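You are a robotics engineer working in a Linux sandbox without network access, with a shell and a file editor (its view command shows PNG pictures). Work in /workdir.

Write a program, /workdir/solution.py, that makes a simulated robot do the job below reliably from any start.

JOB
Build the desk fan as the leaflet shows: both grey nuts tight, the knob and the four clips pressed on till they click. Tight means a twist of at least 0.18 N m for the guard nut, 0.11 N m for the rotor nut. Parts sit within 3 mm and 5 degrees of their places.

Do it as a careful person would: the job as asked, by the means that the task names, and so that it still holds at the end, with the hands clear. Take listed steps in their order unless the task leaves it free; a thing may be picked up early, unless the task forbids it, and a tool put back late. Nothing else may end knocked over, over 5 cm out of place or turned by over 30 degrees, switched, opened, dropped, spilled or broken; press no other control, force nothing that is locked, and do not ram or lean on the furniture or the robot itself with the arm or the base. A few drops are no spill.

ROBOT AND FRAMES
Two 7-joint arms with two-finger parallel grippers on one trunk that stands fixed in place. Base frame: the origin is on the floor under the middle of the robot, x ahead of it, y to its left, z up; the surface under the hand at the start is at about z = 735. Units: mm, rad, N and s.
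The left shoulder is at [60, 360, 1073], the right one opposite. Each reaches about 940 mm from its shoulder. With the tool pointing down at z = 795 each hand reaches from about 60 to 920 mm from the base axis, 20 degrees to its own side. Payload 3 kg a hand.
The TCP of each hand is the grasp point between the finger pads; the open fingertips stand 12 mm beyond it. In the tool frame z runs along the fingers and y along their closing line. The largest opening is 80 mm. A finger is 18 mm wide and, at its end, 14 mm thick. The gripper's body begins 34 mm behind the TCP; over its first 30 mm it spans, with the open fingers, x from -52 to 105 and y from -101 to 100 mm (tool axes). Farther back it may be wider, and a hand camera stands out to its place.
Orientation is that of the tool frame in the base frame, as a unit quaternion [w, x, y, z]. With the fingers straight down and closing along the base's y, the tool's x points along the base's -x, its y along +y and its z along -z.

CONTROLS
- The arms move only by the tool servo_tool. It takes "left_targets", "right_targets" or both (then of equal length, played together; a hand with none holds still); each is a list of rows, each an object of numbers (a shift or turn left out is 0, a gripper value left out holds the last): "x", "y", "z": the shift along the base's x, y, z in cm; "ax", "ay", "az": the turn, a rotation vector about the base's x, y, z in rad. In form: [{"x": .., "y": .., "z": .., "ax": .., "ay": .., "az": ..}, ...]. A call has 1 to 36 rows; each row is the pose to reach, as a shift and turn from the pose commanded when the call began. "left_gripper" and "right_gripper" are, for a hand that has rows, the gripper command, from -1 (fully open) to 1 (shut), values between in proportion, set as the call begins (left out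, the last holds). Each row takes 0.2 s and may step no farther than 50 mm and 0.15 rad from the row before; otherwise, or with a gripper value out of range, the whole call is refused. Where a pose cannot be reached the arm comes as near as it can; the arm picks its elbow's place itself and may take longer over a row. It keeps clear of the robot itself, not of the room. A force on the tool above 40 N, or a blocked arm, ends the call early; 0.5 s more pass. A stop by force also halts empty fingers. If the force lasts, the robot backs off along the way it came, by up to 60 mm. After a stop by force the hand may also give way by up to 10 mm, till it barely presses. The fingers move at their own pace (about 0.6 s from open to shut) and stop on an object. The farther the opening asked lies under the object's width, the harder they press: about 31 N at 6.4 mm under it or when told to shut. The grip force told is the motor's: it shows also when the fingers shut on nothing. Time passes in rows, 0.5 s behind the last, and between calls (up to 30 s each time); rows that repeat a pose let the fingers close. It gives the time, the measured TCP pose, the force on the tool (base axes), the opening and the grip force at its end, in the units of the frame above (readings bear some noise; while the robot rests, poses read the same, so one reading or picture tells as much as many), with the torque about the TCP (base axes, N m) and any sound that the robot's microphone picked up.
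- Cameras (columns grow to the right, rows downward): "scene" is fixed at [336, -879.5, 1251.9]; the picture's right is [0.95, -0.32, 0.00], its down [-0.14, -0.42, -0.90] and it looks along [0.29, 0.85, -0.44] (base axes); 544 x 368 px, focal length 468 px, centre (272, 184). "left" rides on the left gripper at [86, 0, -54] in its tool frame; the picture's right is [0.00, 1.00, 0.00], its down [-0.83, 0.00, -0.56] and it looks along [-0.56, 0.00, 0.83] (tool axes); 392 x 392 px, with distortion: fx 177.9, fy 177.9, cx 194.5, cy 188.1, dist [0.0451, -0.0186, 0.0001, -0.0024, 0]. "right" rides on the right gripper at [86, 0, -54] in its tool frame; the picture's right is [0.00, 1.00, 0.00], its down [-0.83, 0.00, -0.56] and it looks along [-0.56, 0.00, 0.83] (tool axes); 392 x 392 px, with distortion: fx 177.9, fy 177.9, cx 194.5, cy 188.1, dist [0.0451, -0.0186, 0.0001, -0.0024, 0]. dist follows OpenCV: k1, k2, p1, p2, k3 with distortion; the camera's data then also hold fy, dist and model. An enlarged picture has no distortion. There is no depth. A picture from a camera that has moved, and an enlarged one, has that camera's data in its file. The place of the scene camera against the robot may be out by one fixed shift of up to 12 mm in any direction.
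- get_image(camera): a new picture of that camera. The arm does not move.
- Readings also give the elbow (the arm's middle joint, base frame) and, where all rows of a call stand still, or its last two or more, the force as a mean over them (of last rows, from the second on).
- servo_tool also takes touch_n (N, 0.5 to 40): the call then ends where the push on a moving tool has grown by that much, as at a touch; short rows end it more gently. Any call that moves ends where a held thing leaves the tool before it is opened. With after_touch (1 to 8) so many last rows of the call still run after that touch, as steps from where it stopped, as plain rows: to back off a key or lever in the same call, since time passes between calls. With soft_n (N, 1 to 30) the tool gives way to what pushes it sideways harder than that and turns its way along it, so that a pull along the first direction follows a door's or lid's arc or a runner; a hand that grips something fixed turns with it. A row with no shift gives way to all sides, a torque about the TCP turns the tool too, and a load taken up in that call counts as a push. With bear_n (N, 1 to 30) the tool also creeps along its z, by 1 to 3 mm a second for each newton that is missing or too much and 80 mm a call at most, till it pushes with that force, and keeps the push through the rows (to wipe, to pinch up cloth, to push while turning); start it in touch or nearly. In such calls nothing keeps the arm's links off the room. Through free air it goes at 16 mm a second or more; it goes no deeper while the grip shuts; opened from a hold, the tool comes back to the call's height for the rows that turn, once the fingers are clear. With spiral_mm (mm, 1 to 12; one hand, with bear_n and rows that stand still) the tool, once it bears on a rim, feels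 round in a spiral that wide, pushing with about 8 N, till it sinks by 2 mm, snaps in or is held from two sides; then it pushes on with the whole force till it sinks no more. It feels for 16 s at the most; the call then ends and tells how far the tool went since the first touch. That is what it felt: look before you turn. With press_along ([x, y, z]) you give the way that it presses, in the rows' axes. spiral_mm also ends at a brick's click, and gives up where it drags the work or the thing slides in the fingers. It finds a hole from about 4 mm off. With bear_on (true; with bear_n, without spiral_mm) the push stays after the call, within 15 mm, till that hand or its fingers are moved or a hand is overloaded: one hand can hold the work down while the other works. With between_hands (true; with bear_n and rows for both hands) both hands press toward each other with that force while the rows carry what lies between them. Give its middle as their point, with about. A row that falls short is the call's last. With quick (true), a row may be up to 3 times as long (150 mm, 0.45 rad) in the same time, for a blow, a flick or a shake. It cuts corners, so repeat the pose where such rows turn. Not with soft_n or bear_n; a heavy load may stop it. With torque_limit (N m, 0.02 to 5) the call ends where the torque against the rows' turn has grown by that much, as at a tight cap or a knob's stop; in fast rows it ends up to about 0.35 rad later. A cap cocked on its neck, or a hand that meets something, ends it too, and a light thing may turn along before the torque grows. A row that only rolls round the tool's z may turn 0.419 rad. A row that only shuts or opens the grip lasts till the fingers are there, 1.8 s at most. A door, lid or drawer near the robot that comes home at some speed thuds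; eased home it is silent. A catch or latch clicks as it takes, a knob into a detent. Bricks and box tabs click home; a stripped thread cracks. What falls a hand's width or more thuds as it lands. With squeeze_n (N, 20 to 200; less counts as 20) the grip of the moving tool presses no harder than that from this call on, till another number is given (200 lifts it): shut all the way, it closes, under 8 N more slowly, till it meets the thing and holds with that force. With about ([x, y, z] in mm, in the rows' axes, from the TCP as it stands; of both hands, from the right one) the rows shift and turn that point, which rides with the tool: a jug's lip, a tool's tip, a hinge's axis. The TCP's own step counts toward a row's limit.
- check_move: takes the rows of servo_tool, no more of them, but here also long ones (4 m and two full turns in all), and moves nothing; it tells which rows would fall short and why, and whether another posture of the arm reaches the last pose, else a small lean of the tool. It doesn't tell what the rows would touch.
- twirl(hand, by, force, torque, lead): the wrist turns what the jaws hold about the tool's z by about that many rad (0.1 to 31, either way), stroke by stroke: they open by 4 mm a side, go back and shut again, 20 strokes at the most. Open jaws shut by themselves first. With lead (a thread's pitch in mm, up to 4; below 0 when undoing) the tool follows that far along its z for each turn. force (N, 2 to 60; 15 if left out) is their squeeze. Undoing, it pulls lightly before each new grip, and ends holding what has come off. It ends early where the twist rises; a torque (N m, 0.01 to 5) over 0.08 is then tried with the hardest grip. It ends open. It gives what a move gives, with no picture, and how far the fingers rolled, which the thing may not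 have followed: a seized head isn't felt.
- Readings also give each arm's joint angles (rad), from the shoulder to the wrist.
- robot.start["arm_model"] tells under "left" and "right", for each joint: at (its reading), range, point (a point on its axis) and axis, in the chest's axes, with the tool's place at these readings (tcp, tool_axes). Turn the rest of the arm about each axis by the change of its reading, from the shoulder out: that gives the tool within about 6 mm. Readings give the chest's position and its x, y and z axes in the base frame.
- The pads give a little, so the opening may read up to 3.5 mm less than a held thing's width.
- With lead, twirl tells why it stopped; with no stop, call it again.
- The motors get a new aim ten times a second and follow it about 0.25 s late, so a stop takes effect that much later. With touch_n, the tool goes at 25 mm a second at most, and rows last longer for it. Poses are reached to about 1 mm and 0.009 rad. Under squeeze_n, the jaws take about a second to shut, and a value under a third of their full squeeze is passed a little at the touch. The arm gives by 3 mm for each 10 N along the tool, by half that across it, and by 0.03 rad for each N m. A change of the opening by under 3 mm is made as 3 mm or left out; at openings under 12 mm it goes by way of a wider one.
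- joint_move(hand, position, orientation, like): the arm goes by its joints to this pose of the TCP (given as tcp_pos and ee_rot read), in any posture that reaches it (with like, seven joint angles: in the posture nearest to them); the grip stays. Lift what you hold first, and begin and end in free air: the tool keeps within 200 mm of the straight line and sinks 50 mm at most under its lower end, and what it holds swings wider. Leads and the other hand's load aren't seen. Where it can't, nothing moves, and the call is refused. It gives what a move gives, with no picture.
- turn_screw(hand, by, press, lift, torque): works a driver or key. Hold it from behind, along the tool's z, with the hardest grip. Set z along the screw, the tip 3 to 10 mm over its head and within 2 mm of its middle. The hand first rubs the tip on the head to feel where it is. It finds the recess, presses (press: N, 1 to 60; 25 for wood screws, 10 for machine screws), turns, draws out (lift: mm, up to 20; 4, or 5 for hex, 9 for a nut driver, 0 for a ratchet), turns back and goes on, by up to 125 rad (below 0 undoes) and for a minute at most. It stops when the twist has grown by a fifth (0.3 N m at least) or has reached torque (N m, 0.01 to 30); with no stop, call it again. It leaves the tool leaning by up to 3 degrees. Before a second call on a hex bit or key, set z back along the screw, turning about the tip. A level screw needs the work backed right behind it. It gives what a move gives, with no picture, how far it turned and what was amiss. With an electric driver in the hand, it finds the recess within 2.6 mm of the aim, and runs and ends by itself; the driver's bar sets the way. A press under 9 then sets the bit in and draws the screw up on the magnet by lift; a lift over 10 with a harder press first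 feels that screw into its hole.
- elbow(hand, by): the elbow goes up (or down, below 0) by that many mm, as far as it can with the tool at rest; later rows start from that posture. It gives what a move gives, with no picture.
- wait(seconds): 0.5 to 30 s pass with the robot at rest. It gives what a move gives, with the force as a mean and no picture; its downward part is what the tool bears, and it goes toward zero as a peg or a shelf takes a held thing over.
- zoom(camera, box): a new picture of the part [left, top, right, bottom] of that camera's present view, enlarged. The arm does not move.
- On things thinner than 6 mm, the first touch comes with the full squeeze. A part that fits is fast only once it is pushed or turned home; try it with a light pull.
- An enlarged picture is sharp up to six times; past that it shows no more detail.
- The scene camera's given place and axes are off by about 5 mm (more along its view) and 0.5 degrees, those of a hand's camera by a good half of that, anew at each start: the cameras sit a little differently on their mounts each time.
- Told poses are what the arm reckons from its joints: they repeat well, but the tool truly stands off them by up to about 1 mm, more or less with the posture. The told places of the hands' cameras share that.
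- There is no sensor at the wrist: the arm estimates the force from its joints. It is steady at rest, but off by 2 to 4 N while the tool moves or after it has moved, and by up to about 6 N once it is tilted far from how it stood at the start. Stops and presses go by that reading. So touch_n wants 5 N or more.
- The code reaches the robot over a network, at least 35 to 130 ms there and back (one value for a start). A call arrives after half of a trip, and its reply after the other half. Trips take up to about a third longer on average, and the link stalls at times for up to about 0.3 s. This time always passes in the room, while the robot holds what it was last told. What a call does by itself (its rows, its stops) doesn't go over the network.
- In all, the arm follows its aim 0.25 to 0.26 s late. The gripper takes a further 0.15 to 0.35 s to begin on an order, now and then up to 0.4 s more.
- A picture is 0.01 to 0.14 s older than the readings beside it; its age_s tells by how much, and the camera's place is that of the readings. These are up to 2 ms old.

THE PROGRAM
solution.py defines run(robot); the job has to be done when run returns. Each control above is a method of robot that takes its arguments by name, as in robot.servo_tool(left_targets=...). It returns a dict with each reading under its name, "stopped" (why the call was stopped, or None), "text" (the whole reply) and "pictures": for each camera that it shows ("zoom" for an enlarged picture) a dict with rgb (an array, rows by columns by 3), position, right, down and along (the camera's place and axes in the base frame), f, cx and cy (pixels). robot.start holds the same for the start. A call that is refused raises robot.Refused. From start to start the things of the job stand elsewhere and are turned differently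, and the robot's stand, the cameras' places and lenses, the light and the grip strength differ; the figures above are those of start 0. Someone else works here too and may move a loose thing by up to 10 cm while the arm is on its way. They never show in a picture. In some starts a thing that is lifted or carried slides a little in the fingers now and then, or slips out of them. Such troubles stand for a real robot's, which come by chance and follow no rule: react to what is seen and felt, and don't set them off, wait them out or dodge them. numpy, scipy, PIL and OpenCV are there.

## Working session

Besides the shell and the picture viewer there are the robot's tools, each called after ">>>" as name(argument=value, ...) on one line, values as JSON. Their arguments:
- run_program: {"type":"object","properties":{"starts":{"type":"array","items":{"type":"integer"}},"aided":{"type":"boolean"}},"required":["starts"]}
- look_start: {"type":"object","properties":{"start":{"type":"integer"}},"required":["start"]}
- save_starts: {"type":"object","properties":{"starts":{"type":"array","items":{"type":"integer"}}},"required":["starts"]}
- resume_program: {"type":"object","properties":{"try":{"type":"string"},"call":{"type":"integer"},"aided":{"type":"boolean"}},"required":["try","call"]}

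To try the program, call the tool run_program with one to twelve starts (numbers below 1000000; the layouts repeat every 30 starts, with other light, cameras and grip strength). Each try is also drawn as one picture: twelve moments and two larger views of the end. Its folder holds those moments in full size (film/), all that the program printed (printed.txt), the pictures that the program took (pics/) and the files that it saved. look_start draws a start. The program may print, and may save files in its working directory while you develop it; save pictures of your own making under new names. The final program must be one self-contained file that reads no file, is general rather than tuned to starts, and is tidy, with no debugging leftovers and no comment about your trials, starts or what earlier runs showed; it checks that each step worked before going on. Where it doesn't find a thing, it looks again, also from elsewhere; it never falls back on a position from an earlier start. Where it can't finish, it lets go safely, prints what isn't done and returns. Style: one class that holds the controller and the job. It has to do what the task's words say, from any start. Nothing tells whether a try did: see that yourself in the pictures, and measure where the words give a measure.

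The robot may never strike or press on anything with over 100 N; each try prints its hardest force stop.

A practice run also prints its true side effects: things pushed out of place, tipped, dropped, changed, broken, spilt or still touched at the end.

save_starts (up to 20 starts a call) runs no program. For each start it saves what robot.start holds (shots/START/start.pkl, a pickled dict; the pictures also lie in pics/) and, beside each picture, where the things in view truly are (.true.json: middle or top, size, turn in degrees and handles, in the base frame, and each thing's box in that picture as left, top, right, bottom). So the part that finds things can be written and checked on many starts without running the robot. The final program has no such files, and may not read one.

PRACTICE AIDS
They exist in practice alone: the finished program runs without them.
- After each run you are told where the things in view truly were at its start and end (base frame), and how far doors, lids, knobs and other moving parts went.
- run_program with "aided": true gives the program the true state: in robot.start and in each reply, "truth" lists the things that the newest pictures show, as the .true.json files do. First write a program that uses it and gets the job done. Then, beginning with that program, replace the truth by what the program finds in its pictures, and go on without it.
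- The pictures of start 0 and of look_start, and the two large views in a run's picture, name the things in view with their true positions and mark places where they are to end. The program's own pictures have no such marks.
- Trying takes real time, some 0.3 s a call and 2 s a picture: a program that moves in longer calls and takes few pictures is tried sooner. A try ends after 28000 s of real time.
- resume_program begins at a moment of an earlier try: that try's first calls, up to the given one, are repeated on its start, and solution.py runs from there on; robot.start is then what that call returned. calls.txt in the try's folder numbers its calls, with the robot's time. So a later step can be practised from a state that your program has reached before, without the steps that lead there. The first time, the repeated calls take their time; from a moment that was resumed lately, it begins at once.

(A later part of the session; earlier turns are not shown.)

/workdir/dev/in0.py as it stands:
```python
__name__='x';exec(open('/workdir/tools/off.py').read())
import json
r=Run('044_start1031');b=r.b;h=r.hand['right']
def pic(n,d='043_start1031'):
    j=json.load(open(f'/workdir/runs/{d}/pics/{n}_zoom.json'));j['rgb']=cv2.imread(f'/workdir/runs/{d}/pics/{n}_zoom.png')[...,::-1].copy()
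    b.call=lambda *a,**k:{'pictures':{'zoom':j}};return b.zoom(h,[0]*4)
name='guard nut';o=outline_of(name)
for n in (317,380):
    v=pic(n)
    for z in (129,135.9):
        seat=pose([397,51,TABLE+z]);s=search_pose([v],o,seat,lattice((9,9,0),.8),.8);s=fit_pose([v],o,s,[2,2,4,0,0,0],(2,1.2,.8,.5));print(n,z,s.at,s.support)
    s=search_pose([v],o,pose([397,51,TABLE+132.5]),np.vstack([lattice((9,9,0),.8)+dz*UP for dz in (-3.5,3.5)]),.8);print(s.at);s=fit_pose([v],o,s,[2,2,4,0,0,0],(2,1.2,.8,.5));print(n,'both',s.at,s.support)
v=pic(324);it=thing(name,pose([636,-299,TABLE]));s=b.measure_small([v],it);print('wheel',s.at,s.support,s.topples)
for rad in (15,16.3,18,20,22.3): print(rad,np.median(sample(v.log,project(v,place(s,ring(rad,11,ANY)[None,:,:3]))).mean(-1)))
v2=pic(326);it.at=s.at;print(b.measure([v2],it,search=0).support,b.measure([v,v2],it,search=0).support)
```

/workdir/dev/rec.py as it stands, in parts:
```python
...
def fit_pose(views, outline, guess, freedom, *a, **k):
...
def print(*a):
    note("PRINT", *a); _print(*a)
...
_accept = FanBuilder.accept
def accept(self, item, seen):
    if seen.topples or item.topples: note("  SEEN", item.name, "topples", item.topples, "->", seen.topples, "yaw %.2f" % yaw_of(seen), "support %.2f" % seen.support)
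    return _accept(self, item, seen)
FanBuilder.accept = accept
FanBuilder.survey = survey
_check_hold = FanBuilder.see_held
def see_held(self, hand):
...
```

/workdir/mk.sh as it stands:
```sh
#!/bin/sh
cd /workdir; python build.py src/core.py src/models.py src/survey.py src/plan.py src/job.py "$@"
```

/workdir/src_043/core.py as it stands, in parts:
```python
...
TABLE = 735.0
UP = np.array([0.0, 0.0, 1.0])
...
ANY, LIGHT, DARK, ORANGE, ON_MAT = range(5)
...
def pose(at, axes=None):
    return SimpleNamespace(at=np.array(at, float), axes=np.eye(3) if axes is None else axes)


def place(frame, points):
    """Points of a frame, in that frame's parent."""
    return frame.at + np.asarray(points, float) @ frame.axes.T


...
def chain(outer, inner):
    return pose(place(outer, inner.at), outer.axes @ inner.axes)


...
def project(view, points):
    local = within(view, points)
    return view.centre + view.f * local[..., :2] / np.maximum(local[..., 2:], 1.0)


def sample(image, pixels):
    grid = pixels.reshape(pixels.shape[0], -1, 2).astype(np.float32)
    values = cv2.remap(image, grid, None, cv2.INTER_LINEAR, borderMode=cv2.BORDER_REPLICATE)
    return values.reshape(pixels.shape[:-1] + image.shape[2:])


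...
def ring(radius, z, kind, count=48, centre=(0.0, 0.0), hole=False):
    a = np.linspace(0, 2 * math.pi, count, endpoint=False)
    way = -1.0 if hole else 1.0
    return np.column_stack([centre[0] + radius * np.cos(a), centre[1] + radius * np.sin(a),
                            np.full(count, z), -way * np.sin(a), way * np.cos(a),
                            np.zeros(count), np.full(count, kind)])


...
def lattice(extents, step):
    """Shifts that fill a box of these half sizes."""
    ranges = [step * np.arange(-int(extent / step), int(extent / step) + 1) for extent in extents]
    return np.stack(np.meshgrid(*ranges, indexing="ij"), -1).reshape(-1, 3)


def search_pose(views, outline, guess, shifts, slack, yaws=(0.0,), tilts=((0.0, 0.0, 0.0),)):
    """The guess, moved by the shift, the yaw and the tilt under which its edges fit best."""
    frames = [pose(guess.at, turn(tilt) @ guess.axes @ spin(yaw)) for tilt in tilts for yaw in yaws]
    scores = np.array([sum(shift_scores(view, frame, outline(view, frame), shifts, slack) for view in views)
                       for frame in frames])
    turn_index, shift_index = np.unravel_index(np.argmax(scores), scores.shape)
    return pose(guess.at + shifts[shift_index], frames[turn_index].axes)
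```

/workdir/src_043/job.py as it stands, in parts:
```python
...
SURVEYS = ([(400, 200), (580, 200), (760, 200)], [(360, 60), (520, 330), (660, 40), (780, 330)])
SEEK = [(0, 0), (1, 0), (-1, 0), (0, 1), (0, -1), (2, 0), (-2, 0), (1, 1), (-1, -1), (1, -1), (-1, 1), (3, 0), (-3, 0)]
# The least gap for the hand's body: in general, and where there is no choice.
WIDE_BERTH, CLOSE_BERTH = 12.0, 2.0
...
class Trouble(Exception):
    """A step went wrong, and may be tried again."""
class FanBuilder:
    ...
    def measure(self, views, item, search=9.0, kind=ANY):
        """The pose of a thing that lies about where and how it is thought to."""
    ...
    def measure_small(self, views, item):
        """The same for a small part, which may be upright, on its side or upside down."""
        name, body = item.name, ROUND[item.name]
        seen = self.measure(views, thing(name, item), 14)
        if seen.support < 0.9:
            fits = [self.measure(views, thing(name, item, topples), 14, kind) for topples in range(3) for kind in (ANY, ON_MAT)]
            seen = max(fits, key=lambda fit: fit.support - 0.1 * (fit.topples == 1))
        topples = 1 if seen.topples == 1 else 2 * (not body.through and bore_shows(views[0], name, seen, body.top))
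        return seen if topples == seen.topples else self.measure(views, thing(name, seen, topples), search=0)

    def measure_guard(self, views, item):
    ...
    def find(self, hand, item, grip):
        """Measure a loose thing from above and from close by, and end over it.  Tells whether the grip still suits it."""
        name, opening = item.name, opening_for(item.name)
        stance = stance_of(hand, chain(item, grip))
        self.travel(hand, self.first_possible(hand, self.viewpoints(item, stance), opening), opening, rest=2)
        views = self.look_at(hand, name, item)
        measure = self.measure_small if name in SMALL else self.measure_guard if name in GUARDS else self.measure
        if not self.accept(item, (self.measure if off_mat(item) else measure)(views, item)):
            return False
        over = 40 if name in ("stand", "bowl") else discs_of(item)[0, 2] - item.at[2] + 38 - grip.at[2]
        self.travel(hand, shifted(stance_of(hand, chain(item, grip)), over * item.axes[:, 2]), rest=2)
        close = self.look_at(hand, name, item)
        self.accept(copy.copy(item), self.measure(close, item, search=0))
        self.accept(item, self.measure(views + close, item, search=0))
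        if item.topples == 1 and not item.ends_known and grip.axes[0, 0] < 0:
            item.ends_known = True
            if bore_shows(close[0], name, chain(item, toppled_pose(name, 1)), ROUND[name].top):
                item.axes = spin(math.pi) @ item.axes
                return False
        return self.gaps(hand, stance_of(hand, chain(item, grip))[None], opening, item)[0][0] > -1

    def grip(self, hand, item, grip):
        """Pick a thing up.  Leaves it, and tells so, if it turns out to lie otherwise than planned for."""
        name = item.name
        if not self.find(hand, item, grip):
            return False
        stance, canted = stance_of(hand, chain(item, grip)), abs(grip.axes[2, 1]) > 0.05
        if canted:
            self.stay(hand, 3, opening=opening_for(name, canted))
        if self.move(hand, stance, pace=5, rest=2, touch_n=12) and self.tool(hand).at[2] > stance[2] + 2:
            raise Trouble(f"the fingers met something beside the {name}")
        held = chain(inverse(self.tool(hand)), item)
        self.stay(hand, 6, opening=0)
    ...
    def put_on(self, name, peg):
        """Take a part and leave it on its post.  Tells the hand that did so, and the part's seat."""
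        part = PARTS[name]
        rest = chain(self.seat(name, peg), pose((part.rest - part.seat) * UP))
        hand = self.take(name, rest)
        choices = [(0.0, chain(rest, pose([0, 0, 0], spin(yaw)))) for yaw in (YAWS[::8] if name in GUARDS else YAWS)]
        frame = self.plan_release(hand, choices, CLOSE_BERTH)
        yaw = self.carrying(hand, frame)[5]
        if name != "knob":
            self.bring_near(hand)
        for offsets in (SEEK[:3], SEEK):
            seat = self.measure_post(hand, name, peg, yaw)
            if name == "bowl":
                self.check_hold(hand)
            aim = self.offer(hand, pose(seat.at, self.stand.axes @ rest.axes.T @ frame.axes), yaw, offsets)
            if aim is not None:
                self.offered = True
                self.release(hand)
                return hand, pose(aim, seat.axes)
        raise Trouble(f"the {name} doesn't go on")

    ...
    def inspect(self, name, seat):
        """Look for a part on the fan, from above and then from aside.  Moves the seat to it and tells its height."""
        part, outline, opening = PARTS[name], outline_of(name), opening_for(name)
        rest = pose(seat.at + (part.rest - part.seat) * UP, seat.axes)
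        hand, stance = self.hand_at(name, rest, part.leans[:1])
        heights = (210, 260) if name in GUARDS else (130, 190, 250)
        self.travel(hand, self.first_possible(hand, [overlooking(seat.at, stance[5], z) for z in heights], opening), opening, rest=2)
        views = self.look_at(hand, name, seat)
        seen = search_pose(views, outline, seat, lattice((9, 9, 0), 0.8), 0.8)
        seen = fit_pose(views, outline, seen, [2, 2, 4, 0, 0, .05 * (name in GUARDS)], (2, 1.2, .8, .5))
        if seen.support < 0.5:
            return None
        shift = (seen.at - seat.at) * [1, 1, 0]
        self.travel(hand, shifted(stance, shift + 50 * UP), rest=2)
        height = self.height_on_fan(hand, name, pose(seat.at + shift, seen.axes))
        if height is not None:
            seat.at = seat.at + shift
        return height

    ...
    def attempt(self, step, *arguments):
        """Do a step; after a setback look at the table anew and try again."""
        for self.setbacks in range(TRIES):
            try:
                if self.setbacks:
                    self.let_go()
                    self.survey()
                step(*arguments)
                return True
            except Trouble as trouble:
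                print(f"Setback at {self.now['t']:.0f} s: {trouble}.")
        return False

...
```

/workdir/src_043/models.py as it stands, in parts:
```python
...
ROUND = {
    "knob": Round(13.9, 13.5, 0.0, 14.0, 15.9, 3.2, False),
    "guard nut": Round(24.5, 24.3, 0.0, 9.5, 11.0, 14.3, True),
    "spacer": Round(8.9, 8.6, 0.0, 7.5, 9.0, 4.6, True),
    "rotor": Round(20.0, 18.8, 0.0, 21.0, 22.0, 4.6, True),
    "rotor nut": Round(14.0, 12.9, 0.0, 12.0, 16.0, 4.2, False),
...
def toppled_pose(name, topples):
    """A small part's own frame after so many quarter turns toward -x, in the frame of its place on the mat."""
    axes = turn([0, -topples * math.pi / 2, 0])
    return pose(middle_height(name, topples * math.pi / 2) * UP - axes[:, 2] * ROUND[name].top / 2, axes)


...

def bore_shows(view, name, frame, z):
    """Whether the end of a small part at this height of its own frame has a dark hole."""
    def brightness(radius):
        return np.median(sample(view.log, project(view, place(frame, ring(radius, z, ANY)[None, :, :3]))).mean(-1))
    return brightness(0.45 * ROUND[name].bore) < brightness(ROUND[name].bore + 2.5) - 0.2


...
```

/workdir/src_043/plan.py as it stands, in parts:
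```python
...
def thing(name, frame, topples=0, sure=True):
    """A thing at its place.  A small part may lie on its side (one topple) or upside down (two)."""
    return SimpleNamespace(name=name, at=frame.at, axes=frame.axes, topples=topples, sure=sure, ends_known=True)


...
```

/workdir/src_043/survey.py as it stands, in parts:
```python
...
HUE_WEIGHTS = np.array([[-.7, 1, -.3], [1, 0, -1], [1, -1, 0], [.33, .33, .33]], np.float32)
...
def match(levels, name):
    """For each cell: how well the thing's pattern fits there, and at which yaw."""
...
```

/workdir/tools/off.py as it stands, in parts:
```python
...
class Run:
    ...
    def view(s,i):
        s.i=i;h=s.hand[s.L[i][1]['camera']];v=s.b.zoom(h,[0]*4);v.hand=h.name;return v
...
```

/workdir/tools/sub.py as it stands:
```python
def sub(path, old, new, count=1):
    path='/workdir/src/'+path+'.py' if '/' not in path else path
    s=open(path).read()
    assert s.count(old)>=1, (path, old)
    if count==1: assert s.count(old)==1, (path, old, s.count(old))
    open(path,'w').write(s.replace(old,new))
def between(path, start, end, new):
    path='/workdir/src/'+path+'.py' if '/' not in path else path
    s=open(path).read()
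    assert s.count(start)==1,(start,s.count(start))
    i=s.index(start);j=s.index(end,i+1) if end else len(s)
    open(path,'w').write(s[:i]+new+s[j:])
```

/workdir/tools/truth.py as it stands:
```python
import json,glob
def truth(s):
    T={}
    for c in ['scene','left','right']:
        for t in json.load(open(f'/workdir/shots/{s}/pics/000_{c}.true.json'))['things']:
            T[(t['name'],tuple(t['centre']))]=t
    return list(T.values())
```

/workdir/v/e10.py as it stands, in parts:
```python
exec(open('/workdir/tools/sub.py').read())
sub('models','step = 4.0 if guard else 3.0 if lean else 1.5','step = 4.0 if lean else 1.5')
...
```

```bash
cd /workdir && cat > dev/top0.py <<'E'
__name__='x';exec(open('/workdir/tools/off.py').read())
import re,os
rows=[]
for d in sorted(glob.glob('/workdir/runs/0[34]*')):
    if not glob.glob(d+'/replies.*') or int(os.path.basename(d)[:3])<37: continue
    L=open(d+'/trace.txt').read().split('\n')
    r=None
    for i,l in enumerate(L):
        m=re.match(r'c(\d+) zoom \w+ find<',l)
        if not m: continue
        j=i+1
        while L[j].startswith('    TRUE'): j+=1
        if 'measure<measure_small' not in L[j]: continue
        fits=[]
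        while L[j].startswith('  fit'):
            g=re.search(r'at \[([^\]]*)\].*support ([\d.]+)',L[j]);fits.append((np.array(g[1].split(),float),float(g[2])));j+=1
        nm=None
        for k in range(j,min(j+25,len(L))):
            g=re.search(r"see_held<see_held ([a-z ]+?) at",L[k]) or re.search(r"the ([a-z ]+?) isn't where",L[k])
            if g: nm=g[1];ok='see_held' in L[k];break
        if nm not in('guard nut',): continue
        if r is None:
            try: r=Run(os.path.basename(d))
            except Exception as e: print(d,e);break
        v=r.view(int(m[1]));at,s=fits[0] if len(fits)==1 else fits[-1]
        at[2]=TABLE;body=ROUND[nm]
        def br(rad): return np.median(sample(v.log,project(v,place(pose(at),ring(rad,body.top,ANY)[None,:,:3]))).mean(-1))
        def col(rad,z): return np.median(sample(v.log,project(v,place(pose(at),ring(rad,z,ANY)[None,:,:3])))[0]@HUE_WEIGHTS.T,axis=0)
        print(os.path.basename(d),m[1],nm,ok,at[:2].round(),s,'diff %.2f'%(br(body.bore+2)-br(body.face-2)),flush=True)
E
timeout 560 python dev/top0.py
```

```text
037_start11 142 guard nut False [672. -81.] 0.0 diff -0.03
037_start11 193 guard nut True [ 648. -194.] 0.77 diff 0.01
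037_start13 131 guard nut True [ 826. -258.] 0.8 diff -0.00
037_start15 113 guard nut True [ 717. -209.] 0.84 diff -0.01
037_start17 126 guard nut True [ 749. -138.] 0.78 diff -0.01
037_start19 144 guard nut True [773.  65.] 0.91 diff 0.05
037_start2 114 guard nut True [ 755. -165.] 0.8 diff 0.00
037_start3 123 guard nut True [756. -62.] 0.9 diff -0.01
037_start5 112 guard nut True [741. 138.] 0.87 diff 0.06
037_start6 112 guard nut True [ 746. -183.] 0.88 diff -0.00
037_start8 112 guard nut True [750. -24.] 0.9 diff 0.00
038_start14 114 guard nut True [ 791. -151.] 0.82 diff -0.02
038_start16 182 guard nut True [723. -76.] 0.73 diff -0.03
038_start20 138 guard nut True [ 720. -135.] 0.87 diff -0.01
038_start22 113 guard nut False [ 767. -126.] 0.81 diff 0.00
038_start22 139 guard nut True [774. -72.] 0.76 diff 0.00
038_start25 140 guard nut True [ 800. -132.] 0.83 diff -0.01
038_start26 120 guard nut True [766.   4.] 0.86 diff -0.10
038_start28 115 guard nut True [ 713. -326.] 0.87 diff -0.00
038_start29 119 guard nut True [ 745. -107.] 0.88 diff -0.00
038_start7 486 guard nut True [ 715. -185.] 0.86 diff -0.00
039_start100 232 guard nut True [697.  30.] 0.86 diff -0.00
039_start101 140 guard nut True [661. -95.] 0.83 diff -0.02
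039_start102 113 guard nut True [ 777. -291.] 0.84 diff -0.03
039_start103 114 guard nut True [ 826. -257.] 0.8 diff -0.00
039_start104 114 guard nut True [ 791. -151.] 0.82 diff -0.01
039_start105 121 guard nut True [ 717. -208.] 0.8 diff -0.00
039_start106 140 guard nut True [722. -76.] 0.8 diff -0.04
039_start107 123 guard nut True [ 749. -139.] 0.87 diff -0.01
039_start109 124 guard nut True [773.  66.] 0.85 diff 0.03
039_start110 114 guard nut True [ 719. -135.] 0.83 diff -0.00
039_start27 112 guard nut True [ 713. -164.] 0.82 diff 0.01
040_start112 150 guard nut True [ 768. -125.] 0.78 diff -0.00
040_start113 117 guard nut True [766.  34.] 0.81 diff -0.02
040_start115 144 guard nut True [ 800. -132.] 0.91 diff 0.00
040_start116 169 guard nut True [766.   5.] 0.82 diff -0.06
040_start118 179 guard nut True [ 713. -326.] 0.87 diff 0.01
040_start119 119 guard nut True [ 744. -106.] 0.83 diff -0.01
040_start121 127 guard nut True [735. -78.] 0.76 diff -0.00
040_start122 118 guard nut True [ 755. -167.] 0.83 diff -0.01
041_start123 120 guard nut True [756. -62.] 0.84 diff 0.01
041_start124 248 guard nut True [ 674. -287.] 0.81 diff -0.03
041_start125 337 guard nut True [740. 138.] 0.88 diff 0.02
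041_start125 526 guard nut False [ 646. -173.] 0.21 diff 0.01
041_start126 116 guard nut True [ 745. -183.] 0.8 diff 0.00
041_start127 186 guard nut True [ 714. -185.] 0.88 diff 0.01
041_start128 268 guard nut True [749. -25.] 0.87 diff 0.00
041_start129 119 guard nut True [739. -18.] 0.9 diff -0.11
041_start130 149 guard nut True [697.  30.] 0.9 diff -0.00
042_start100 117 guard nut True [697.  30.] 0.88 diff 0.02
042_start108 156 guard nut True [780. 152.] 0.87 diff -0.07
042_start124 172 guard nut True [ 674. -287.] 0.84 diff -0.01
042_start125 156 guard nut True [740. 138.] 0.88 diff 0.03
042_start127 199 guard nut True [ 715. -186.] 0.88 diff 0.00
042_start131 145 guard nut True [660. -96.] 0.77 diff -0.01
042_start132 118 guard nut True [ 778. -291.] 0.8 diff -0.03
042_start133 181 guard nut True [ 825. -257.] 0.81 diff 0.00
042_start134 189 guard nut True [ 791. -151.] 0.85 diff -0.00
042_start135 117 guard nut True [ 716. -209.] 0.86 diff 0.00
042_start136 130 guard nut True [722. -75.] 0.88 diff 0.01
042_start137 174 guard nut True [ 749. -139.] 0.76 diff 0.03
044_start1021 158 guard nut True [735. -78.] 0.91 diff 0.00
044_start1031 144 guard nut True [663. -95.] 0.8 diff -0.03
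```

```bash
cd /workdir && grep -E "STEP|LOWERED|PRINT" runs/044_start1031/trace.txt | cut -c1-160 | head -60; echo; for d in runs/04[0-2]_*; do echo -n "$d: "; grep -c "LOWERED.*False" $d/trace.txt; done | tr '\n' ' '
```

```text
==== STEP prepare t 0.0
==== STEP site_stand t 74.4
==== STEP fit knob 0 t 117.7
  LOWERED knob True [-0.05 -0.29 21.31]
==== STEP fit bowl 0 t 155.1
  LOWERED bowl True [  0.44   0.63 124.97]
==== STEP fit guard nut 0 t 188.8
  LOWERED guard nut True [ -1.29   0.33 136.4 ]
==== STEP fit spacer 0 t 366.4
  LOWERED spacer True [  0.3    0.25 140.8 ]
==== STEP fit rotor 0 t 408.4
  LOWERED rotor True [ -0.38  -0.24 150.  ]
==== STEP fit rotor nut 0 t 440.7
  LOWERED rotor nut True [ -0.7   -0.76 180.1 ]
==== STEP fit dome 0 t 612.0
PRINT Setback at 626 s: the dome isn't where it was.
PRINT Setback at 719 s: the dome isn't where it was.
PRINT Setback at 813 s: the dome isn't where it was.
PRINT Setback at 907 s: the dome isn't where it was.
PRINT Not fitted: dome, clip, clip, clip, clip.

runs/040_start111: 0 runs/040_start112: 0 runs/040_start113: 0 runs/040_start114: 0 runs/040_start115: 0 runs/040_start116: 0 runs/040_start117: 0 runs/040_start118: 6 runs/040_start119: 0 runs/040_start120: 0 runs/040_start121: 1 runs/040_start122: 1 runs/041_start123: 0 runs/041_start124: 0 runs/041_start125: 1 runs/041_start126: 0 runs/041_start127: 0 runs/041_start128: 0 runs/041_start129: 0 runs/041_start130: 0 runs/042_start100: 0 runs/042_start108: 3 runs/042_start124: 1 runs/042_start125: 1 runs/042_start127: 0 runs/042_start131: 1 runs/042_start132: 0 runs/042_start133: 3 runs/042_start134: 0 runs/042_start135: 2 runs/042_start136: 2 runs/042_start137: 5 
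```

```bash
cd /workdir && cat src/plan.py; cat dev/cal1.py
```

```text
# grip: the TCP's height over the part's bottom; width: what the jaws then read; leans: the leans of the
# tool with which it can go on the fan; entry, rest, seat: the height of its bottom where it meets its
# post, where it comes to rest when lowered, and where it ends; fit: how far it must sink to be on the post.
Part = collections.namedtuple("Part", "grip width leans entry rest seat fit")
PARTS = {
    "stand": Part(160, 7, (0,), 0, 0, 0, 0),
    "knob": Part(16, 27, (.28,), 31, 21.3, 20, 5),
    "bowl": Part(46.5, 3, (0,), 128, 125, 125, 1),
    "guard nut": Part(18, 48, (0, -.15), 141, 135.9, 129, 2.5),
    "spacer": Part(14, 17, (0, -.15, .15, -.3), 182, 141, 141, 7),
    "rotor": Part(27, 39, (0, -.15, .15), 182, 150, 150, 7),
    "rotor nut": Part(15, 27, (0, -.15, .15, -.3, .3), 182, 178.9, 172, 1.2),
    "dome": Part(50, 45, (0,), 175, 159, 159, 12),
    "clip": Part(17, 15, (0, -.15, .15, -.3, .3), 175, 165.5, 164, 2.5),
}
GUARDS = ("bowl", "dome")
SMALL = ("knob", "guard nut", "spacer", "rotor nut", "clip")
# Where a part may lie when it has fallen on the fan: its height, how far from the shaft at that height,
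# how much it may lean, and how far it is clear of the shaft.
FALLS = {"bowl": (135, (72, 72, 24), 0.5, 0), "dome": (168, (40, 40, 12), 0.3, 0), "rotor": (148, (81, 81, 18), 0.5, 0),
         "guard nut": (130, (64, 64, 0), 0, 34), "spacer": (130, (64, 64, 0), 0, 30), "rotor nut": (130, (64, 64, 0), 0, 35)}
# A tool that leans by a positive angle has its camera's side down.
ANY_LEAN = (0, -.15, .15, -.3, .3, .4, -.45, -.6, -.75)
TIPPING_LEAN = 0.4
CANTS = {"clip": (-.35, -.25, -.15, .15, .25, .35), "knob": (-.15, .15), "rotor nut": (-.15, .15), "spacer": (-.12, .12)}
YAWS = np.linspace(0, 2 * math.pi, 32, endpoint=False)

# The room that things take, as upright discs: x, y, top, radius.
BULK = {name: [(0, 0, body.top, body.radius)] for name, body in ROUND.items()}
FOOT = [(x, y, 18, 40) for x in (-15, 12, 38, 65) for y in (-20, 20)]
BULK["stand"] = FOOT + [(78, 0, 31, 4), (0, 0, 128, 34), (0, 42, 112, 18), (0, -42, 112, 18), (0, 0, 141, 14), (0, 0, 182, 4)]
BULK["bowl"] = ([(0, 0, 4, 66)] + [(*81 * heading(a)[:2], 34, 7) for a in np.arange(48) * math.pi / 24]
                + [(*peg[:2], top, radius) for peg in PEGS for top, radius in ((34, 10), (50, 3))])
BULK["dome"] += [(0, 0, 18, 87), (0, 0, 30, 70), (0, 0, 38, 50)] + [(*peg[:2], 4, 9) for peg in PEGS]
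BULK["rotor"] += [(0, 0, 14, 68)]

# The hand behind its fingers, as balls: x, y, z, radius.
HAND_BALLS = np.array([(x, y, -44, 10) for x in (-22, 0, 22) for y in np.linspace(-91, 91, 11)]
                      + [(x, y, -75, 10) for x in (-22, 22) for y in (-91, -65, 65, 91)]
                      + [(-42, y, z, 10) for y in np.linspace(-40, 40, 5) for z in (-57, -75)]
                      + [(x, y, z, 10) for x, z in ((50, -60), (75, -44), (95, -44)) for y in (-14, 0, 14)]
                      + [(0, 0, z, 58) for z in (-110, -160, -210)], float)
# The wrist and the forearm, as balls of ARM_RADIUS: how far up the forearm, and how far to its side.
ARM_BALLS = np.array([(0, -75), (0, 0), (0, 75), (90, -65), (90, 0), (90, 65), (180, 0)], float)
ARM_RADIUS, UPPER_ARM, FOREARM, FOREARM_KINK = 55.0, 326.6, 392.8, 0.21
LAST_JOINT_MIDDLE, LAST_JOINT_SWING, LEAST_WRIST_PITCH = -0.785, 2.45, -0.25
SHORTEST_STRETCH, LONGEST_STRETCH = 200.0, 708.0
LEAFLET_SLOPE = 1.75


def thing(name, frame, topples=0, sure=True):
    """A thing at its place.  A small part may lie on its side (one topple) or upside down (two)."""
    return SimpleNamespace(name=name, at=frame.at, axes=frame.axes, topples=topples, sure=sure, ends_known=True)


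def off_mat(item):
    """Whether a thing lies on something, or leans against it."""
    return item.at[2] > TABLE + 1


def radius_of(name):
    return max(math.hypot(x, y) + radius for x, y, _, radius in BULK[name])


def top_of(name):
    return max(disc[2] for disc in BULK[name])


def elbow_room(name):
    """How far from the fan's shaft a loose part has to lie."""
    return radius_of(name) + (80 if name in GUARDS else 120 if name in ("knob", "rotor") else 160)


def opening_for(name, canted=False):
    return PARTS[name].width + (22 if name in GUARDS else 10 if canted else 18)


def discs_of(item):
    bulk = np.array(BULK[item.name], float)
    if item.topples == 1:
        bulk[0, 2:] = 2 * bulk[0, 3], math.hypot(bulk[0, 3], bulk[0, 2] / 2)
    return np.column_stack([place(item, bulk[:, :3]), bulk[:, 3]])


def finger_balls(opening):
    return np.array([(x, side * (opening / 2 + y), z, 3) for x in (-6, 6) for side in (-1, 1)
                     for y, z in ((3, 9), (11, 7), (11, -5), (19, -17))], float)


def grip_pose(name, yaw, lean, cant=0.0):
    """The tool's pose in a part's frame, when it grips that part.  With a cant, one finger stands higher than the other."""
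    axes = spin(yaw) @ turn([cant, -lean, 0]) @ DOWN
    dip = 12 * math.cos(lean) + 9 * abs(math.sin(lean))
    height = max(PARTS[name].grip, dip + 1.5)
    if cant:
        height = max(height, dip * math.cos(cant) + (opening_for(name, True) / 2 + 14) * abs(math.sin(cant)) - 0.7)
    pads = (height - 12 + top_of(name)) / 2
    return pose(pads * UP + axes[:, 2] * (height - pads) / axes[2, 2], axes)


def tipping_grip(height, yaw, lean):
    """The tool's pose that has a small part's middle, at this height, just inside the fingertips."""
    axes = spin(yaw) @ turn([0, -lean, 0]) @ DOWN
    return pose(height * UP - axes @ [-3, 0, 8.5], axes)


def grips_of(name, leans, topples=0, cants=(0.0,)):
    if topples:
        height = max(9.0, middle_height(name, topples * math.pi / 2))
        yaws = YAWS if topples == 2 else (0.0,) if leans == (TIPPING_LEAN,) and not ROUND[name].through else (0.0, math.pi)
        return [tipping_grip(height, yaw, lean) for lean in leans for yaw in yaws]
    if name == "bowl":
        return [pose(peg + PARTS[name].grip * UP, spin(math.atan2(peg[1], peg[0]) + way * math.pi / 2) @ DOWN)
                for peg in PEGS for way in (-1, 1)]
    yaws = {"stand": (math.pi / 2, -math.pi / 2), "dome": YAWS[4::8]}.get(name, YAWS)
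    return [grip_pose(name, yaw, lean, cant) for cant in cants for lean in leans for yaw in yaws]


# A stance is a tool pose as six numbers: position, lean (a level rotation vector) and yaw.
def stance_pose(stances):
    zeros = np.zeros_like(stances[..., :1])
    lean, yaw = np.concatenate([stances[..., 3:5], zeros], -1), np.concatenate([zeros, zeros, stances[..., 5:]], -1)
    return pose(stances[..., :3], turn(lean) @ turn(yaw) @ DOWN)


def stance_of(hand, tool, last_joint=LAST_JOINT_MIDDLE):
    """The stance of a tool pose, with the yaw that puts the arm's last joint nearest to this angle."""
    down = tool.axes[:, 2]
    lean = np.cross(-UP, down)
    lean *= math.atan2(np.linalg.norm(lean), -down[2]) / (np.linalg.norm(lean) + 1e-12)
    yaw = yaw_of(pose(tool.at, turn(-lean) @ tool.axes @ DOWN))
    out = tool.at - 207 * down - hand.shoulder
    near = math.atan2(out[1], out[0]) + hand.side * last_joint
    return np.array([*tool.at, *lean[:2], near + wrapped(yaw - near)])


def upright(at, yaw):
    return np.array([*at, 0.0, 0.0, yaw])


def raised(stance, by):
    return stance + [0, 0, by, 0, 0, 0]


def shifted(stance, by):
    return stance + [*by, 0, 0, 0]


def overlooking(point, yaw, height, short=0.0):
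    """The stance that puts the camera this high over a point, or so much short of it."""
    return upright(point + (height + MOUNT_AT[2]) * UP + (MOUNT_AT[0] - short) * heading(yaw), yaw)


def route(start, goals, pace):
    """Stances along straight lines through the goals, a step apart; the steps downward are short."""
    steps = []
    for goal in goals:
        change = goal - start
        count = max(1, math.ceil(max(np.linalg.norm(change[:3]) / pace, -change[2] / 24, np.linalg.norm(change[3:]) / 0.14)))
        steps += [start + change * (k + 1) / count for k in range(count)]
        start = goal
    return steps


def arm_state(hand, stances):
    """How the arm stands for each stance, with its elbow up.

    It tells the stretch from shoulder to wrist, the wrist's pitch, how far the last
    joint has rolled from its middle, and the balls of the wrist and the forearm.  These
    come twice, as the wrist may stand toward the elbow or toward the shoulder.
    """
    axes = stance_pose(stances).axes
    down = axes[..., 2]
    flange = stances[:, :3] - 207 * down
    forearm, homeward = unit(hand.shoulder - flange), square_to(hand.shoulder - flange, UP)
    for _ in range(2):
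        back = square_to(forearm + 0.3 * homeward, down)
        wrist = flange + 88 * back
        stretch, inward = np.linalg.norm(hand.shoulder - wrist, axis=1), unit(hand.shoulder - wrist)
        cosine = np.clip((stretch ** 2 + FOREARM ** 2 - UPPER_ARM ** 2) / (2 * FOREARM * stretch), -1, 1)
        rise = FOREARM_KINK + np.arccos(cosine)[:, None]
        forearm = np.cos(rise) * inward + np.sin(rise) * square_to(UP, inward)
    centres = np.hstack([(flange + 88 * way)[:, None] + ARM_BALLS[:, :1] * forearm[:, None]
                         + ARM_BALLS[:, 1:] * np.cross(down, way)[:, None] for way in (back, square_to(homeward, down))])
    rough = stances[:, 5] - np.arctan2(-inward[:, 1], -inward[:, 0])
    roll = rough + wrapped(np.arctan2(np.sum(back * axes[..., 1], 1), np.sum(back * axes[..., 0], 1)) - rough)
    return SimpleNamespace(stretch=stretch, pitch=np.arctan2(np.sum(forearm * back, 1), -np.sum(forearm * down, 1)),
                           roll=hand.side * roll - LAST_JOINT_MIDDLE,
                           balls=np.concatenate([centres, np.full((*centres.shape[:2], 1), ARM_RADIUS)], -1))


def carried(stances, balls):
    """Balls of the tool's frame, in the base frame for each stance."""
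    tools = stance_pose(stances)
    centres = tools.at[:, None] + balls[:, :3] @ tools.axes.transpose(0, 2, 1)
    return np.concatenate([centres, np.broadcast_to(balls[:, 3:], (*centres.shape[:2], 1))], -1)


def least_gap(balls, discs, leaflet, flat=False):
    """For each set of balls (or flat discs): its least distance from the discs and from the leaflet."""
    spread, radius = (balls[..., 3], 0.0) if flat else (0.0 * balls[..., 3], balls[..., 3])
    aside = np.linalg.norm(balls[..., None, :2] - discs[:, :2], axis=-1) - discs[:, 3] - spread[..., None]
    above = balls[..., None, 2] - discs[:, 2]
    gap = np.hypot(np.maximum(aside, 0), np.maximum(above, 0)) + np.minimum(np.maximum(aside, above), 0)
    down_the_slope = balls[..., :2] - (balls[..., 2:3] - TABLE) * [1 / LEAFLET_SLOPE, 0]
    return (np.minimum(gap.min(-1), 0.9 * leaflet[cell_of(down_the_slope)] - spread) - radius).min(-1)
__name__='x';exec(open('/workdir/tools/off.py').read())
for run in sys.argv[1:]:
    r=Run(run);b=r.b;V=[r.view(i) for i in r.surveys()[0]]
    for hn in ('left','right'):
        A,B=[],[]
        for t in truth(r.layout):
            n=N.get(t['name'])
            if n not in ('knob','guard nut','rotor nut','clip','spacer','rotor'): continue
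            at=np.array([*t['centre'][:2],TABLE]);P=[]
            for v in V:
                if v.hand!=hn or not in_sight(v,project(v,at[None]),30)[0]: continue
                s=search_pose([v],outline_of(n),pose(at),lattice((6,6,0),.7),1.0);s=fit_pose([v],outline_of(n),s,[2,2,0,0,0,0],(2,1.5,1,1))
                if s.support>.8: P.append((v.at[:2],s.at[:2]))
            if len(P)>1:
                c,p=map(np.array,zip(*P));A+=list(c-c.mean(0));B+=list(p-p.mean(0))
        if A:
            A,B=np.array(A),np.array(B);psi=np.sum(A[:,0]*B[:,1]-A[:,1]*B[:,0])/np.sum(A*A)
            print(run,hn,len(A),'psi %.2f deg'%math.degrees(psi),'scale %.3f'%(np.sum(A*B)/np.sum(A*A)))
```

```bash
cd /workdir && for d in runs/04[0-2]_*; do if grep -q "LOWERED.*False" $d/trace.txt; then echo "== $d"; grep -E "LOWERED|PRINT Set" $d/trace.txt | grep -A1 "False" | grep -v "^--" | cut -c1-100; fi; done; ls runs/043_start1031 | head; cat runs/043_start1031/printed.txt
```

```text
== runs/040_start118
  LOWERED bowl False [ -0.21   0.2  125.4 ]
  LOWERED bowl False [ -0.2   -0.35 126.19]
  LOWERED bowl False [  0.69   0.53 125.51]
  LOWERED bowl False [  0.23   0.13 126.32]
  LOWERED bowl False [ -0.5   -0.28 125.77]
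  LOWERED bowl False [  0.36  -0.38 125.31]
  LOWERED bowl True [  0.3    0.27 124.84]
== runs/040_start121
  LOWERED bowl False [  0.86   0.14 124.99]
  LOWERED bowl True [ -0.34   0.93 125.24]
== runs/040_start122
  LOWERED spacer False [  0.47   0.   181.2 ]
  LOWERED spacer True [ -0.04   0.02 140.92]
== runs/041_start125
  LOWERED bowl False [  0.56  -0.01 124.88]
  LOWERED bowl True [ -0.35  -0.33 124.64]
== runs/042_start108
  LOWERED knob False [ 0.63 -0.06 29.9 ]
  LOWERED knob True [ 0.76 -0.2  22.  ]
  LOWERED guard nut False [  0.11  -0.01 139.61]
  LOWERED guard nut True [ -0.2    0.59 137.  ]
  LOWERED rotor False [  0.48  -0.23 181.4 ]
  LOWERED rotor True [ -0.14   0.15 150.5 ]
== runs/042_start124
  LOWERED bowl False [  0.83  -0.59 126.76]
  LOWERED bowl True [ -0.25   0.26 125.2 ]
== runs/042_start125
  LOWERED rotor nut False [ -0.1    0.57 180.8 ]
  LOWERED rotor nut True [ -0.7    0.19 180.7 ]
== runs/042_start131
  LOWERED clip False [ -0.     0.03 173.1 ]
  LOWERED clip True [ -0.17   0.73 165.7 ]
== runs/042_start133
  LOWERED bowl False [  1.34  -0.84 127.75]
  LOWERED bowl False [  0.18  -0.84 128.04]
  LOWERED bowl False [  0.35  -0.76 127.83]
  LOWERED bowl True [  0.85  -0.05 125.15]
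== runs/042_start135
  LOWERED clip False [  0.49  -0.08 173.3 ]
  LOWERED clip False [ -0.56   0.34 174.9 ]
  LOWERED clip True [  0.24  -0.18 165.5 ]
== runs/042_start136
  LOWERED knob False [ 0.45  0.05 29.6 ]
  LOWERED knob True [ 0.08  0.36 21.41]
  LOWERED bowl False [  0.38  -0.79 127.86]
  LOWERED bowl True [  0.34  -0.74 124.85]
== runs/042_start137
  LOWERED bowl False [  0.08  -1.18 129.05]
  LOWERED bowl False [ -0.37  -0.79 128.49]
  LOWERED bowl False [ -0.1   -0.25 128.6 ]
  LOWERED bowl False [ -0.06  -0.25 127.22]
  LOWERED bowl False [  0.93  -0.72 128.56]
  LOWERED bowl True [ -0.33  -0.11 125.51]
calls.txt
film
film.png
pics
printed.txt
solution.py
Setback at 198 s: the guard nut isn't where it was.
Setback at 312 s: the guard nut slipped out of the fingers.
Setback at 403 s: the guard nut isn't where it was.
Setback at 483 s: the guard nut isn't to be seen.
Setback at 565 s: the guard nut isn't to be seen.
Setback at 643 s: the guard nut isn't to be seen.
Setback at 724 s: the guard nut isn't to be seen.
Setback at 806 s: the guard nut isn't to be seen.
Not fitted: guard nut, spacer, rotor, rotor nut, dome, clip, clip, clip, clip.
```

```bash
cd /workdir && cat > /tmp/p.py <<'E'
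exec(open('/workdir/tools/sub.py').read())
sub('models','''def bore_shows(view, name, frame, z):
    """Whether the end of a small part at this height of its own frame has a dark hole."""
    def brightness(radius):
        return np.median(sample(view.log, project(view, place(frame, ring(radius, z, ANY)[None, :, :3]))).mean(-1))
    return brightness(0.45 * ROUND[name].bore) < brightness(ROUND[name].bore + 2.5) - 0.2
''','''def brightening(view, name, frame, inner, outer):
    """How much brighter the top of a small part is at the outer radius than at the inner one."""
    points = np.array([ring(radius, ROUND[name].top, ANY)[:, :3] for radius in (inner, outer)])
    within_ring, without_ring = np.median(sample(view.log, project(view, place(frame, points))).mean(-1), axis=1)
    return without_ring - within_ring


def bore_shows(view, name, frame):
    """Whether the end of a small part that is on top in this frame has a dark hole."""
    return brightening(view, name, frame, 0.45 * ROUND[name].bore, ROUND[name].bore + 2.5) > 0.2


def two_toned(view, name, frame):
    """Whether the top of what looks like a ring has two shades, as a wheel has with its hub and tyre."""
    return abs(brightening(view, name, frame, ROUND[name].bore + 2, ROUND[name].face - 2)) > 0.35
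''')
sub('models','''    within_ring, without_ring = np.median(sample(view.log, project(view, place(frame, points))).mean(-1), axis=1)
    return without_ring - within_ring
''','''    brightness = np.median(sample(view.log, project(view, place(frame, points))).mean(-1), axis=1)
    return brightness[1] - brightness[0]
''')
sub('job','''        name, body = item.name, ROUND[item.name]
        seen = self.measure(views, thing(name, item), 14)''','''        name = item.name
        seen = self.measure(views, thing(name, item), 14)''')
sub('job','''        topples = 1 if seen.topples == 1 else 2 * (not body.through and bore_shows(views[0], name, seen, body.top))
        return seen if topples == seen.topples else self.measure(views, thing(name, seen, topples), search=0)
''','''        topples = 1 if seen.topples == 1 else 2 * (not ROUND[name].through and bore_shows(views[0], name, seen))
        if topples != seen.topples:
            seen = self.measure(views, thing(name, seen, topples), search=0)
        if name == "guard nut" and not topples and two_toned(views[0], name, seen):
            seen.support = 0.0
        return seen
''')
sub('job','''chain(item, toppled_pose(name, 1)), ROUND[name].top):''','''chain(item, toppled_pose(name, 1))):''')
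sub('job','''    def accept(self, item, seen):
        """Take over what was measured of a thing.  Tells whether it lies as it was thought to."""
        if seen.support < (0.3 if item.name == "stand" else 0.55):
            self.impostors.append(item)
            raise Trouble(f"the {item.name} isn't where it was")
        as_thought''','''    def confirm(self, item, seen):
        """Make sure that a thing was really seen; if it wasn't, note that its place deceives."""
        if seen.support < (0.3 if item.name == "stand" else 0.55):
            self.impostors.append(copy.copy(item))
            raise Trouble(f"the {item.name} isn't where it was")

    def accept(self, item, seen):
        """Take over what was measured of a thing.  Tells whether it lies as it was thought to."""
        self.confirm(item, seen)
        as_thought''')
sub('job','''        self.accept(copy.copy(item), self.measure(close, item, search=0))
        self.accept(item, self.measure(views + close, item, search=0))
''','''        self.confirm(item, self.measure(close, item, search=0))
        seen = self.measure(views + close, item, search=0)
        item.at, item.axes = seen.at, seen.axes
''')
sub('job','''        seen = search_pose(views, outline, seat, lattice((9, 9, 0), 0.8), 0.8)
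        seen = fit_pose(views, outline, seen, [2, 2, 4,''','''        shifts = np.vstack([lattice((9, 9, 0), 0.8) + (z - part.seat) * UP for z in (part.seat, part.rest)])
        seen = search_pose(views, outline, seat, shifts, 0.8)
        seen = fit_pose(views, outline, seen, [2, 2, 4,''')
sub('job','''SEEK = [(0, 0), (1, 0), (-1, 0), (0, 1), (0, -1), (2, 0), (-2, 0), (1, 1), (-1, -1), (1, -1), (-1, 1), (3, 0), (-3, 0)]''',
'''SEEK = [(0, 0), (1, 0), (-1, 0), (0, 1), (0, -1), (2, 0), (-2, 0), (1, 1), (-1, -1), (1, -1), (-1, 1),
        (0, 2), (0, -2), (3, 0), (-3, 0)]''')
sub('job','for offsets in (SEEK[:3], SEEK):','for offsets in (SEEK[:5], SEEK):')
sub('job','''            except Trouble as trouble:
                print(f"Setback at''','''            except (Trouble, ValueError, cv2.error) as trouble:
                print(f"Setback at''')
E
python /tmp/p.py && grep -n "bore_shows\|two_toned" src/*.py && sed -i 's/^v2=pic.*//' dev/in0.py && python dev/in0.py && ./mk.sh && python tools/unused.py; ./mk.sh dev/rec.py
```

```text
src/job.py:367:        topples = 1 if seen.topples == 1 else 2 * (not ROUND[name].through and bore_shows(views[0], name, seen))
src/job.py:370:        if name == "guard nut" and not topples and two_toned(views[0], name, seen):
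src/job.py:498:            if bore_shows(close[0], name, chain(item, toppled_pose(name, 1))):
src/models.py:86:def bore_shows(view, name, frame):
src/models.py:91:def two_toned(view, name, frame):
317 129 [397.27  50.6  865.74] 0.3671875
317 135.9 [398.16  51.92 871.16] 0.7890625
[398.6  51.8 871. ]
317 both [398.16  51.92 871.16] 0.7890625
380 129 [397.78  49.84 865.78] 0.34375
380 135.9 [398.15  51.4  870.86] 0.7578125
[397.8  51.8 871. ]
380 both [398.15  51.4  870.86] 0.7578125
wheel [ 638.36 -298.73  735.  ] 0.0 0
15 4.5110416
16.3 4.5094013
18 4.48461
20 3.6085765
22.3 3.6250901
built
unused method __init__
unused local crown_outline view
unused local crown_outline frame
unused local plate_outline view
unused local plate_outline frame
free along order
free along points
free outline name
free outline profile
free outline rings
free outline kind
free outline name
free move rest
free move pace
free stance hand
free stance self
free stance frame
134 1786
built
```

>>> run_program(starts=[1031,1021], aided=true)

```text
start 1031: the program ran to its end; ended at 987 s after 647 calls; force stops 0; side effects: none; picture: runs/045_start1031/film.png
truly, at the start (base frame, mm): fan stand middle [603.0, 106.0, 826.0], turned -96.0 degrees; bowl guard middle [571.0, 306.0, 760.0], turned 28.0 degrees; shaft spacer middle [775.0, 216.0, 739.0], turned -179.0 degrees; fan rotor middle [796.0, 421.0, 746.0], turned -152.0 degrees; domed guard middle [457.0, -128.0, 758.0], turned -130.0 degrees; speed knob middle [730.0, 283.0, 743.0], turned -67.0 degrees; guard nut middle [661.0, -96.0, 741.0], turned 78.0 degrees; rotor nut middle [789.0, -239.0, 743.0], turned 113.0 degrees; guard clip middle [784.0, -52.0, 744.0], turned 135.0 degrees; guard clip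 middle [728.0, 178.0, 744.0], turned -55.0 degrees; guard clip middle [724.0, -237.0, 744.0], turned 70.0 degrees; guard clip middle [619.0, -13.0, 744.0], turned 44.0 degrees
truly, at the end (base frame, mm): fan stand middle [418.0, 62.0, 826.0], turned 137.0 degrees; bowl guard middle [401.0, 44.0, 885.0], turned 47.0 degrees; shaft spacer middle [401.0, 44.0, 880.0], turned 156.0 degrees; fan rotor middle [397.0, 46.0, 896.0], turned -158.0 degrees; domed guard middle [402.0, 44.0, 917.0], turned -133.0 degrees; speed knob middle [454.0, 101.0, 763.0], turned -30.0 degrees; guard nut middle [401.0, 44.0, 870.0], turned 56.0 degrees; rotor nut middle [401.0, 44.0, 916.0], turned 90.0 degrees; guard clip middle [500.0, 47.0, 908.0], turned 4.0 degrees; guard clip middle [398.0, 143.0, 908.0], turned -30.0 degrees; guard clip middle [302.0, 41.0, 908.0], turned 5.0 degrees; guard clip middle [404.0, -55.0, 908.0], turned 136.0 degrees; castor rail middle [508.0, -575.0, 756.0], turned -90.0 degrees; folded teal t-shirt middle [508.0, 670.0, 766.0], turned -89.0 degrees; folded grey t-shirt middle [500.0, 662.0, 745.0], turned -91.0 degrees; wheel axle middle [635.0, -750.0, 766.0], turned -90.0 degrees
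Setback at 169 s: the bowl slipped out of the fingers.
The fan is built.

start 1021: the program ran to its end; ended at 852 s after 560 calls; force stops 0; side effects: none; picture: runs/045_start1021/film.png
truly, at the start (base frame, mm): fan stand middle [605.0, -2.0, 826.0], turned -178.0 degrees; bowl guard middle [576.0, 218.0, 760.0], turned 34.0 degrees; shaft spacer middle [727.0, 157.0, 739.0], turned 163.0 degrees; fan rotor middle [828.0, 241.0, 746.0], turned 177.0 degrees; domed guard middle [569.0, -242.0, 758.0], turned -105.0 degrees; speed knob middle [746.0, -9.0, 743.0], turned 75.0 degrees; guard nut middle [736.0, -78.0, 741.0], turned 91.0 degrees; rotor nut middle [704.0, -226.0, 743.0], turned -5.0 degrees; guard clip middle [488.0, 0.0, 744.0], turned -179.0 degrees; guard clip middle [797.0, -73.0, 744.0], turned -111.0 degrees; guard clip middle [700.0, -291.0, 744.0], turned 63.0 degrees; guard clip middle [789.0, -323.0, 744.0], turned 110.0 degrees; suitcase wheel middle [550.0, -399.0, 741.0], turned -90.0 degrees; suitcase wheel middle [636.0, -399.0, 741.0], turned -90.0 degrees; castor leg middle [744.0, -409.0, 741.0], turned -94.0 degrees; desk fan leaflet middle [934.0, -65.0, 868.0], turned -90.0 degrees
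truly, at the end (base frame, mm): fan stand middle [375.0, -98.0, 826.0], turned 104.0 degrees; bowl guard middle [351.0, -104.0, 885.0], turned 14.0 degrees; shaft spacer middle [351.0, -104.0, 880.0], turned 144.0 degrees; fan rotor middle [350.0, -100.0, 896.0], turned 153.0 degrees; domed guard middle [351.0, -104.0, 917.0], turned -76.0 degrees; speed knob middle [427.0, -85.0, 763.0], turned -114.0 degrees; guard nut middle [351.0, -104.0, 870.0], turned 47.0 degrees; rotor nut middle [351.0, -104.0, 916.0], turned -37.0 degrees; guard clip middle [300.0, -189.0, 908.0], turned -132.0 degrees; guard clip middle [436.0, -155.0, 908.0], turned 27.0 degrees; guard clip middle [401.0, -19.0, 908.0], turned 123.0 degrees; guard clip middle [266.0, -54.0, 908.0], turned -89.0 degrees; folded teal t-shirt middle [508.0, 570.0, 766.0], turned -89.0 degrees; folded grey t-shirt middle [500.0, 562.0, 745.0], turned -91.0 degrees; castor rail middle [508.0, -675.0, 756.0], turned -90.0 degrees; suitcase wheel middle [550.0, -485.0, 741.0], turned -90.0 degrees
The fan is built.
```

```bash
cd /workdir && rm -rf src_046 && cp -r src src_046 && ./mk.sh && cp solution.py v/final_046.py && md5sum solution.py && python -c "import ast;ast.parse(open('solution.py').read())" && wc solution.py
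```

```text
built
0d5b6c1345207491ef227df66e493227  solution.py
 1785 11237 90685 solution.py
```

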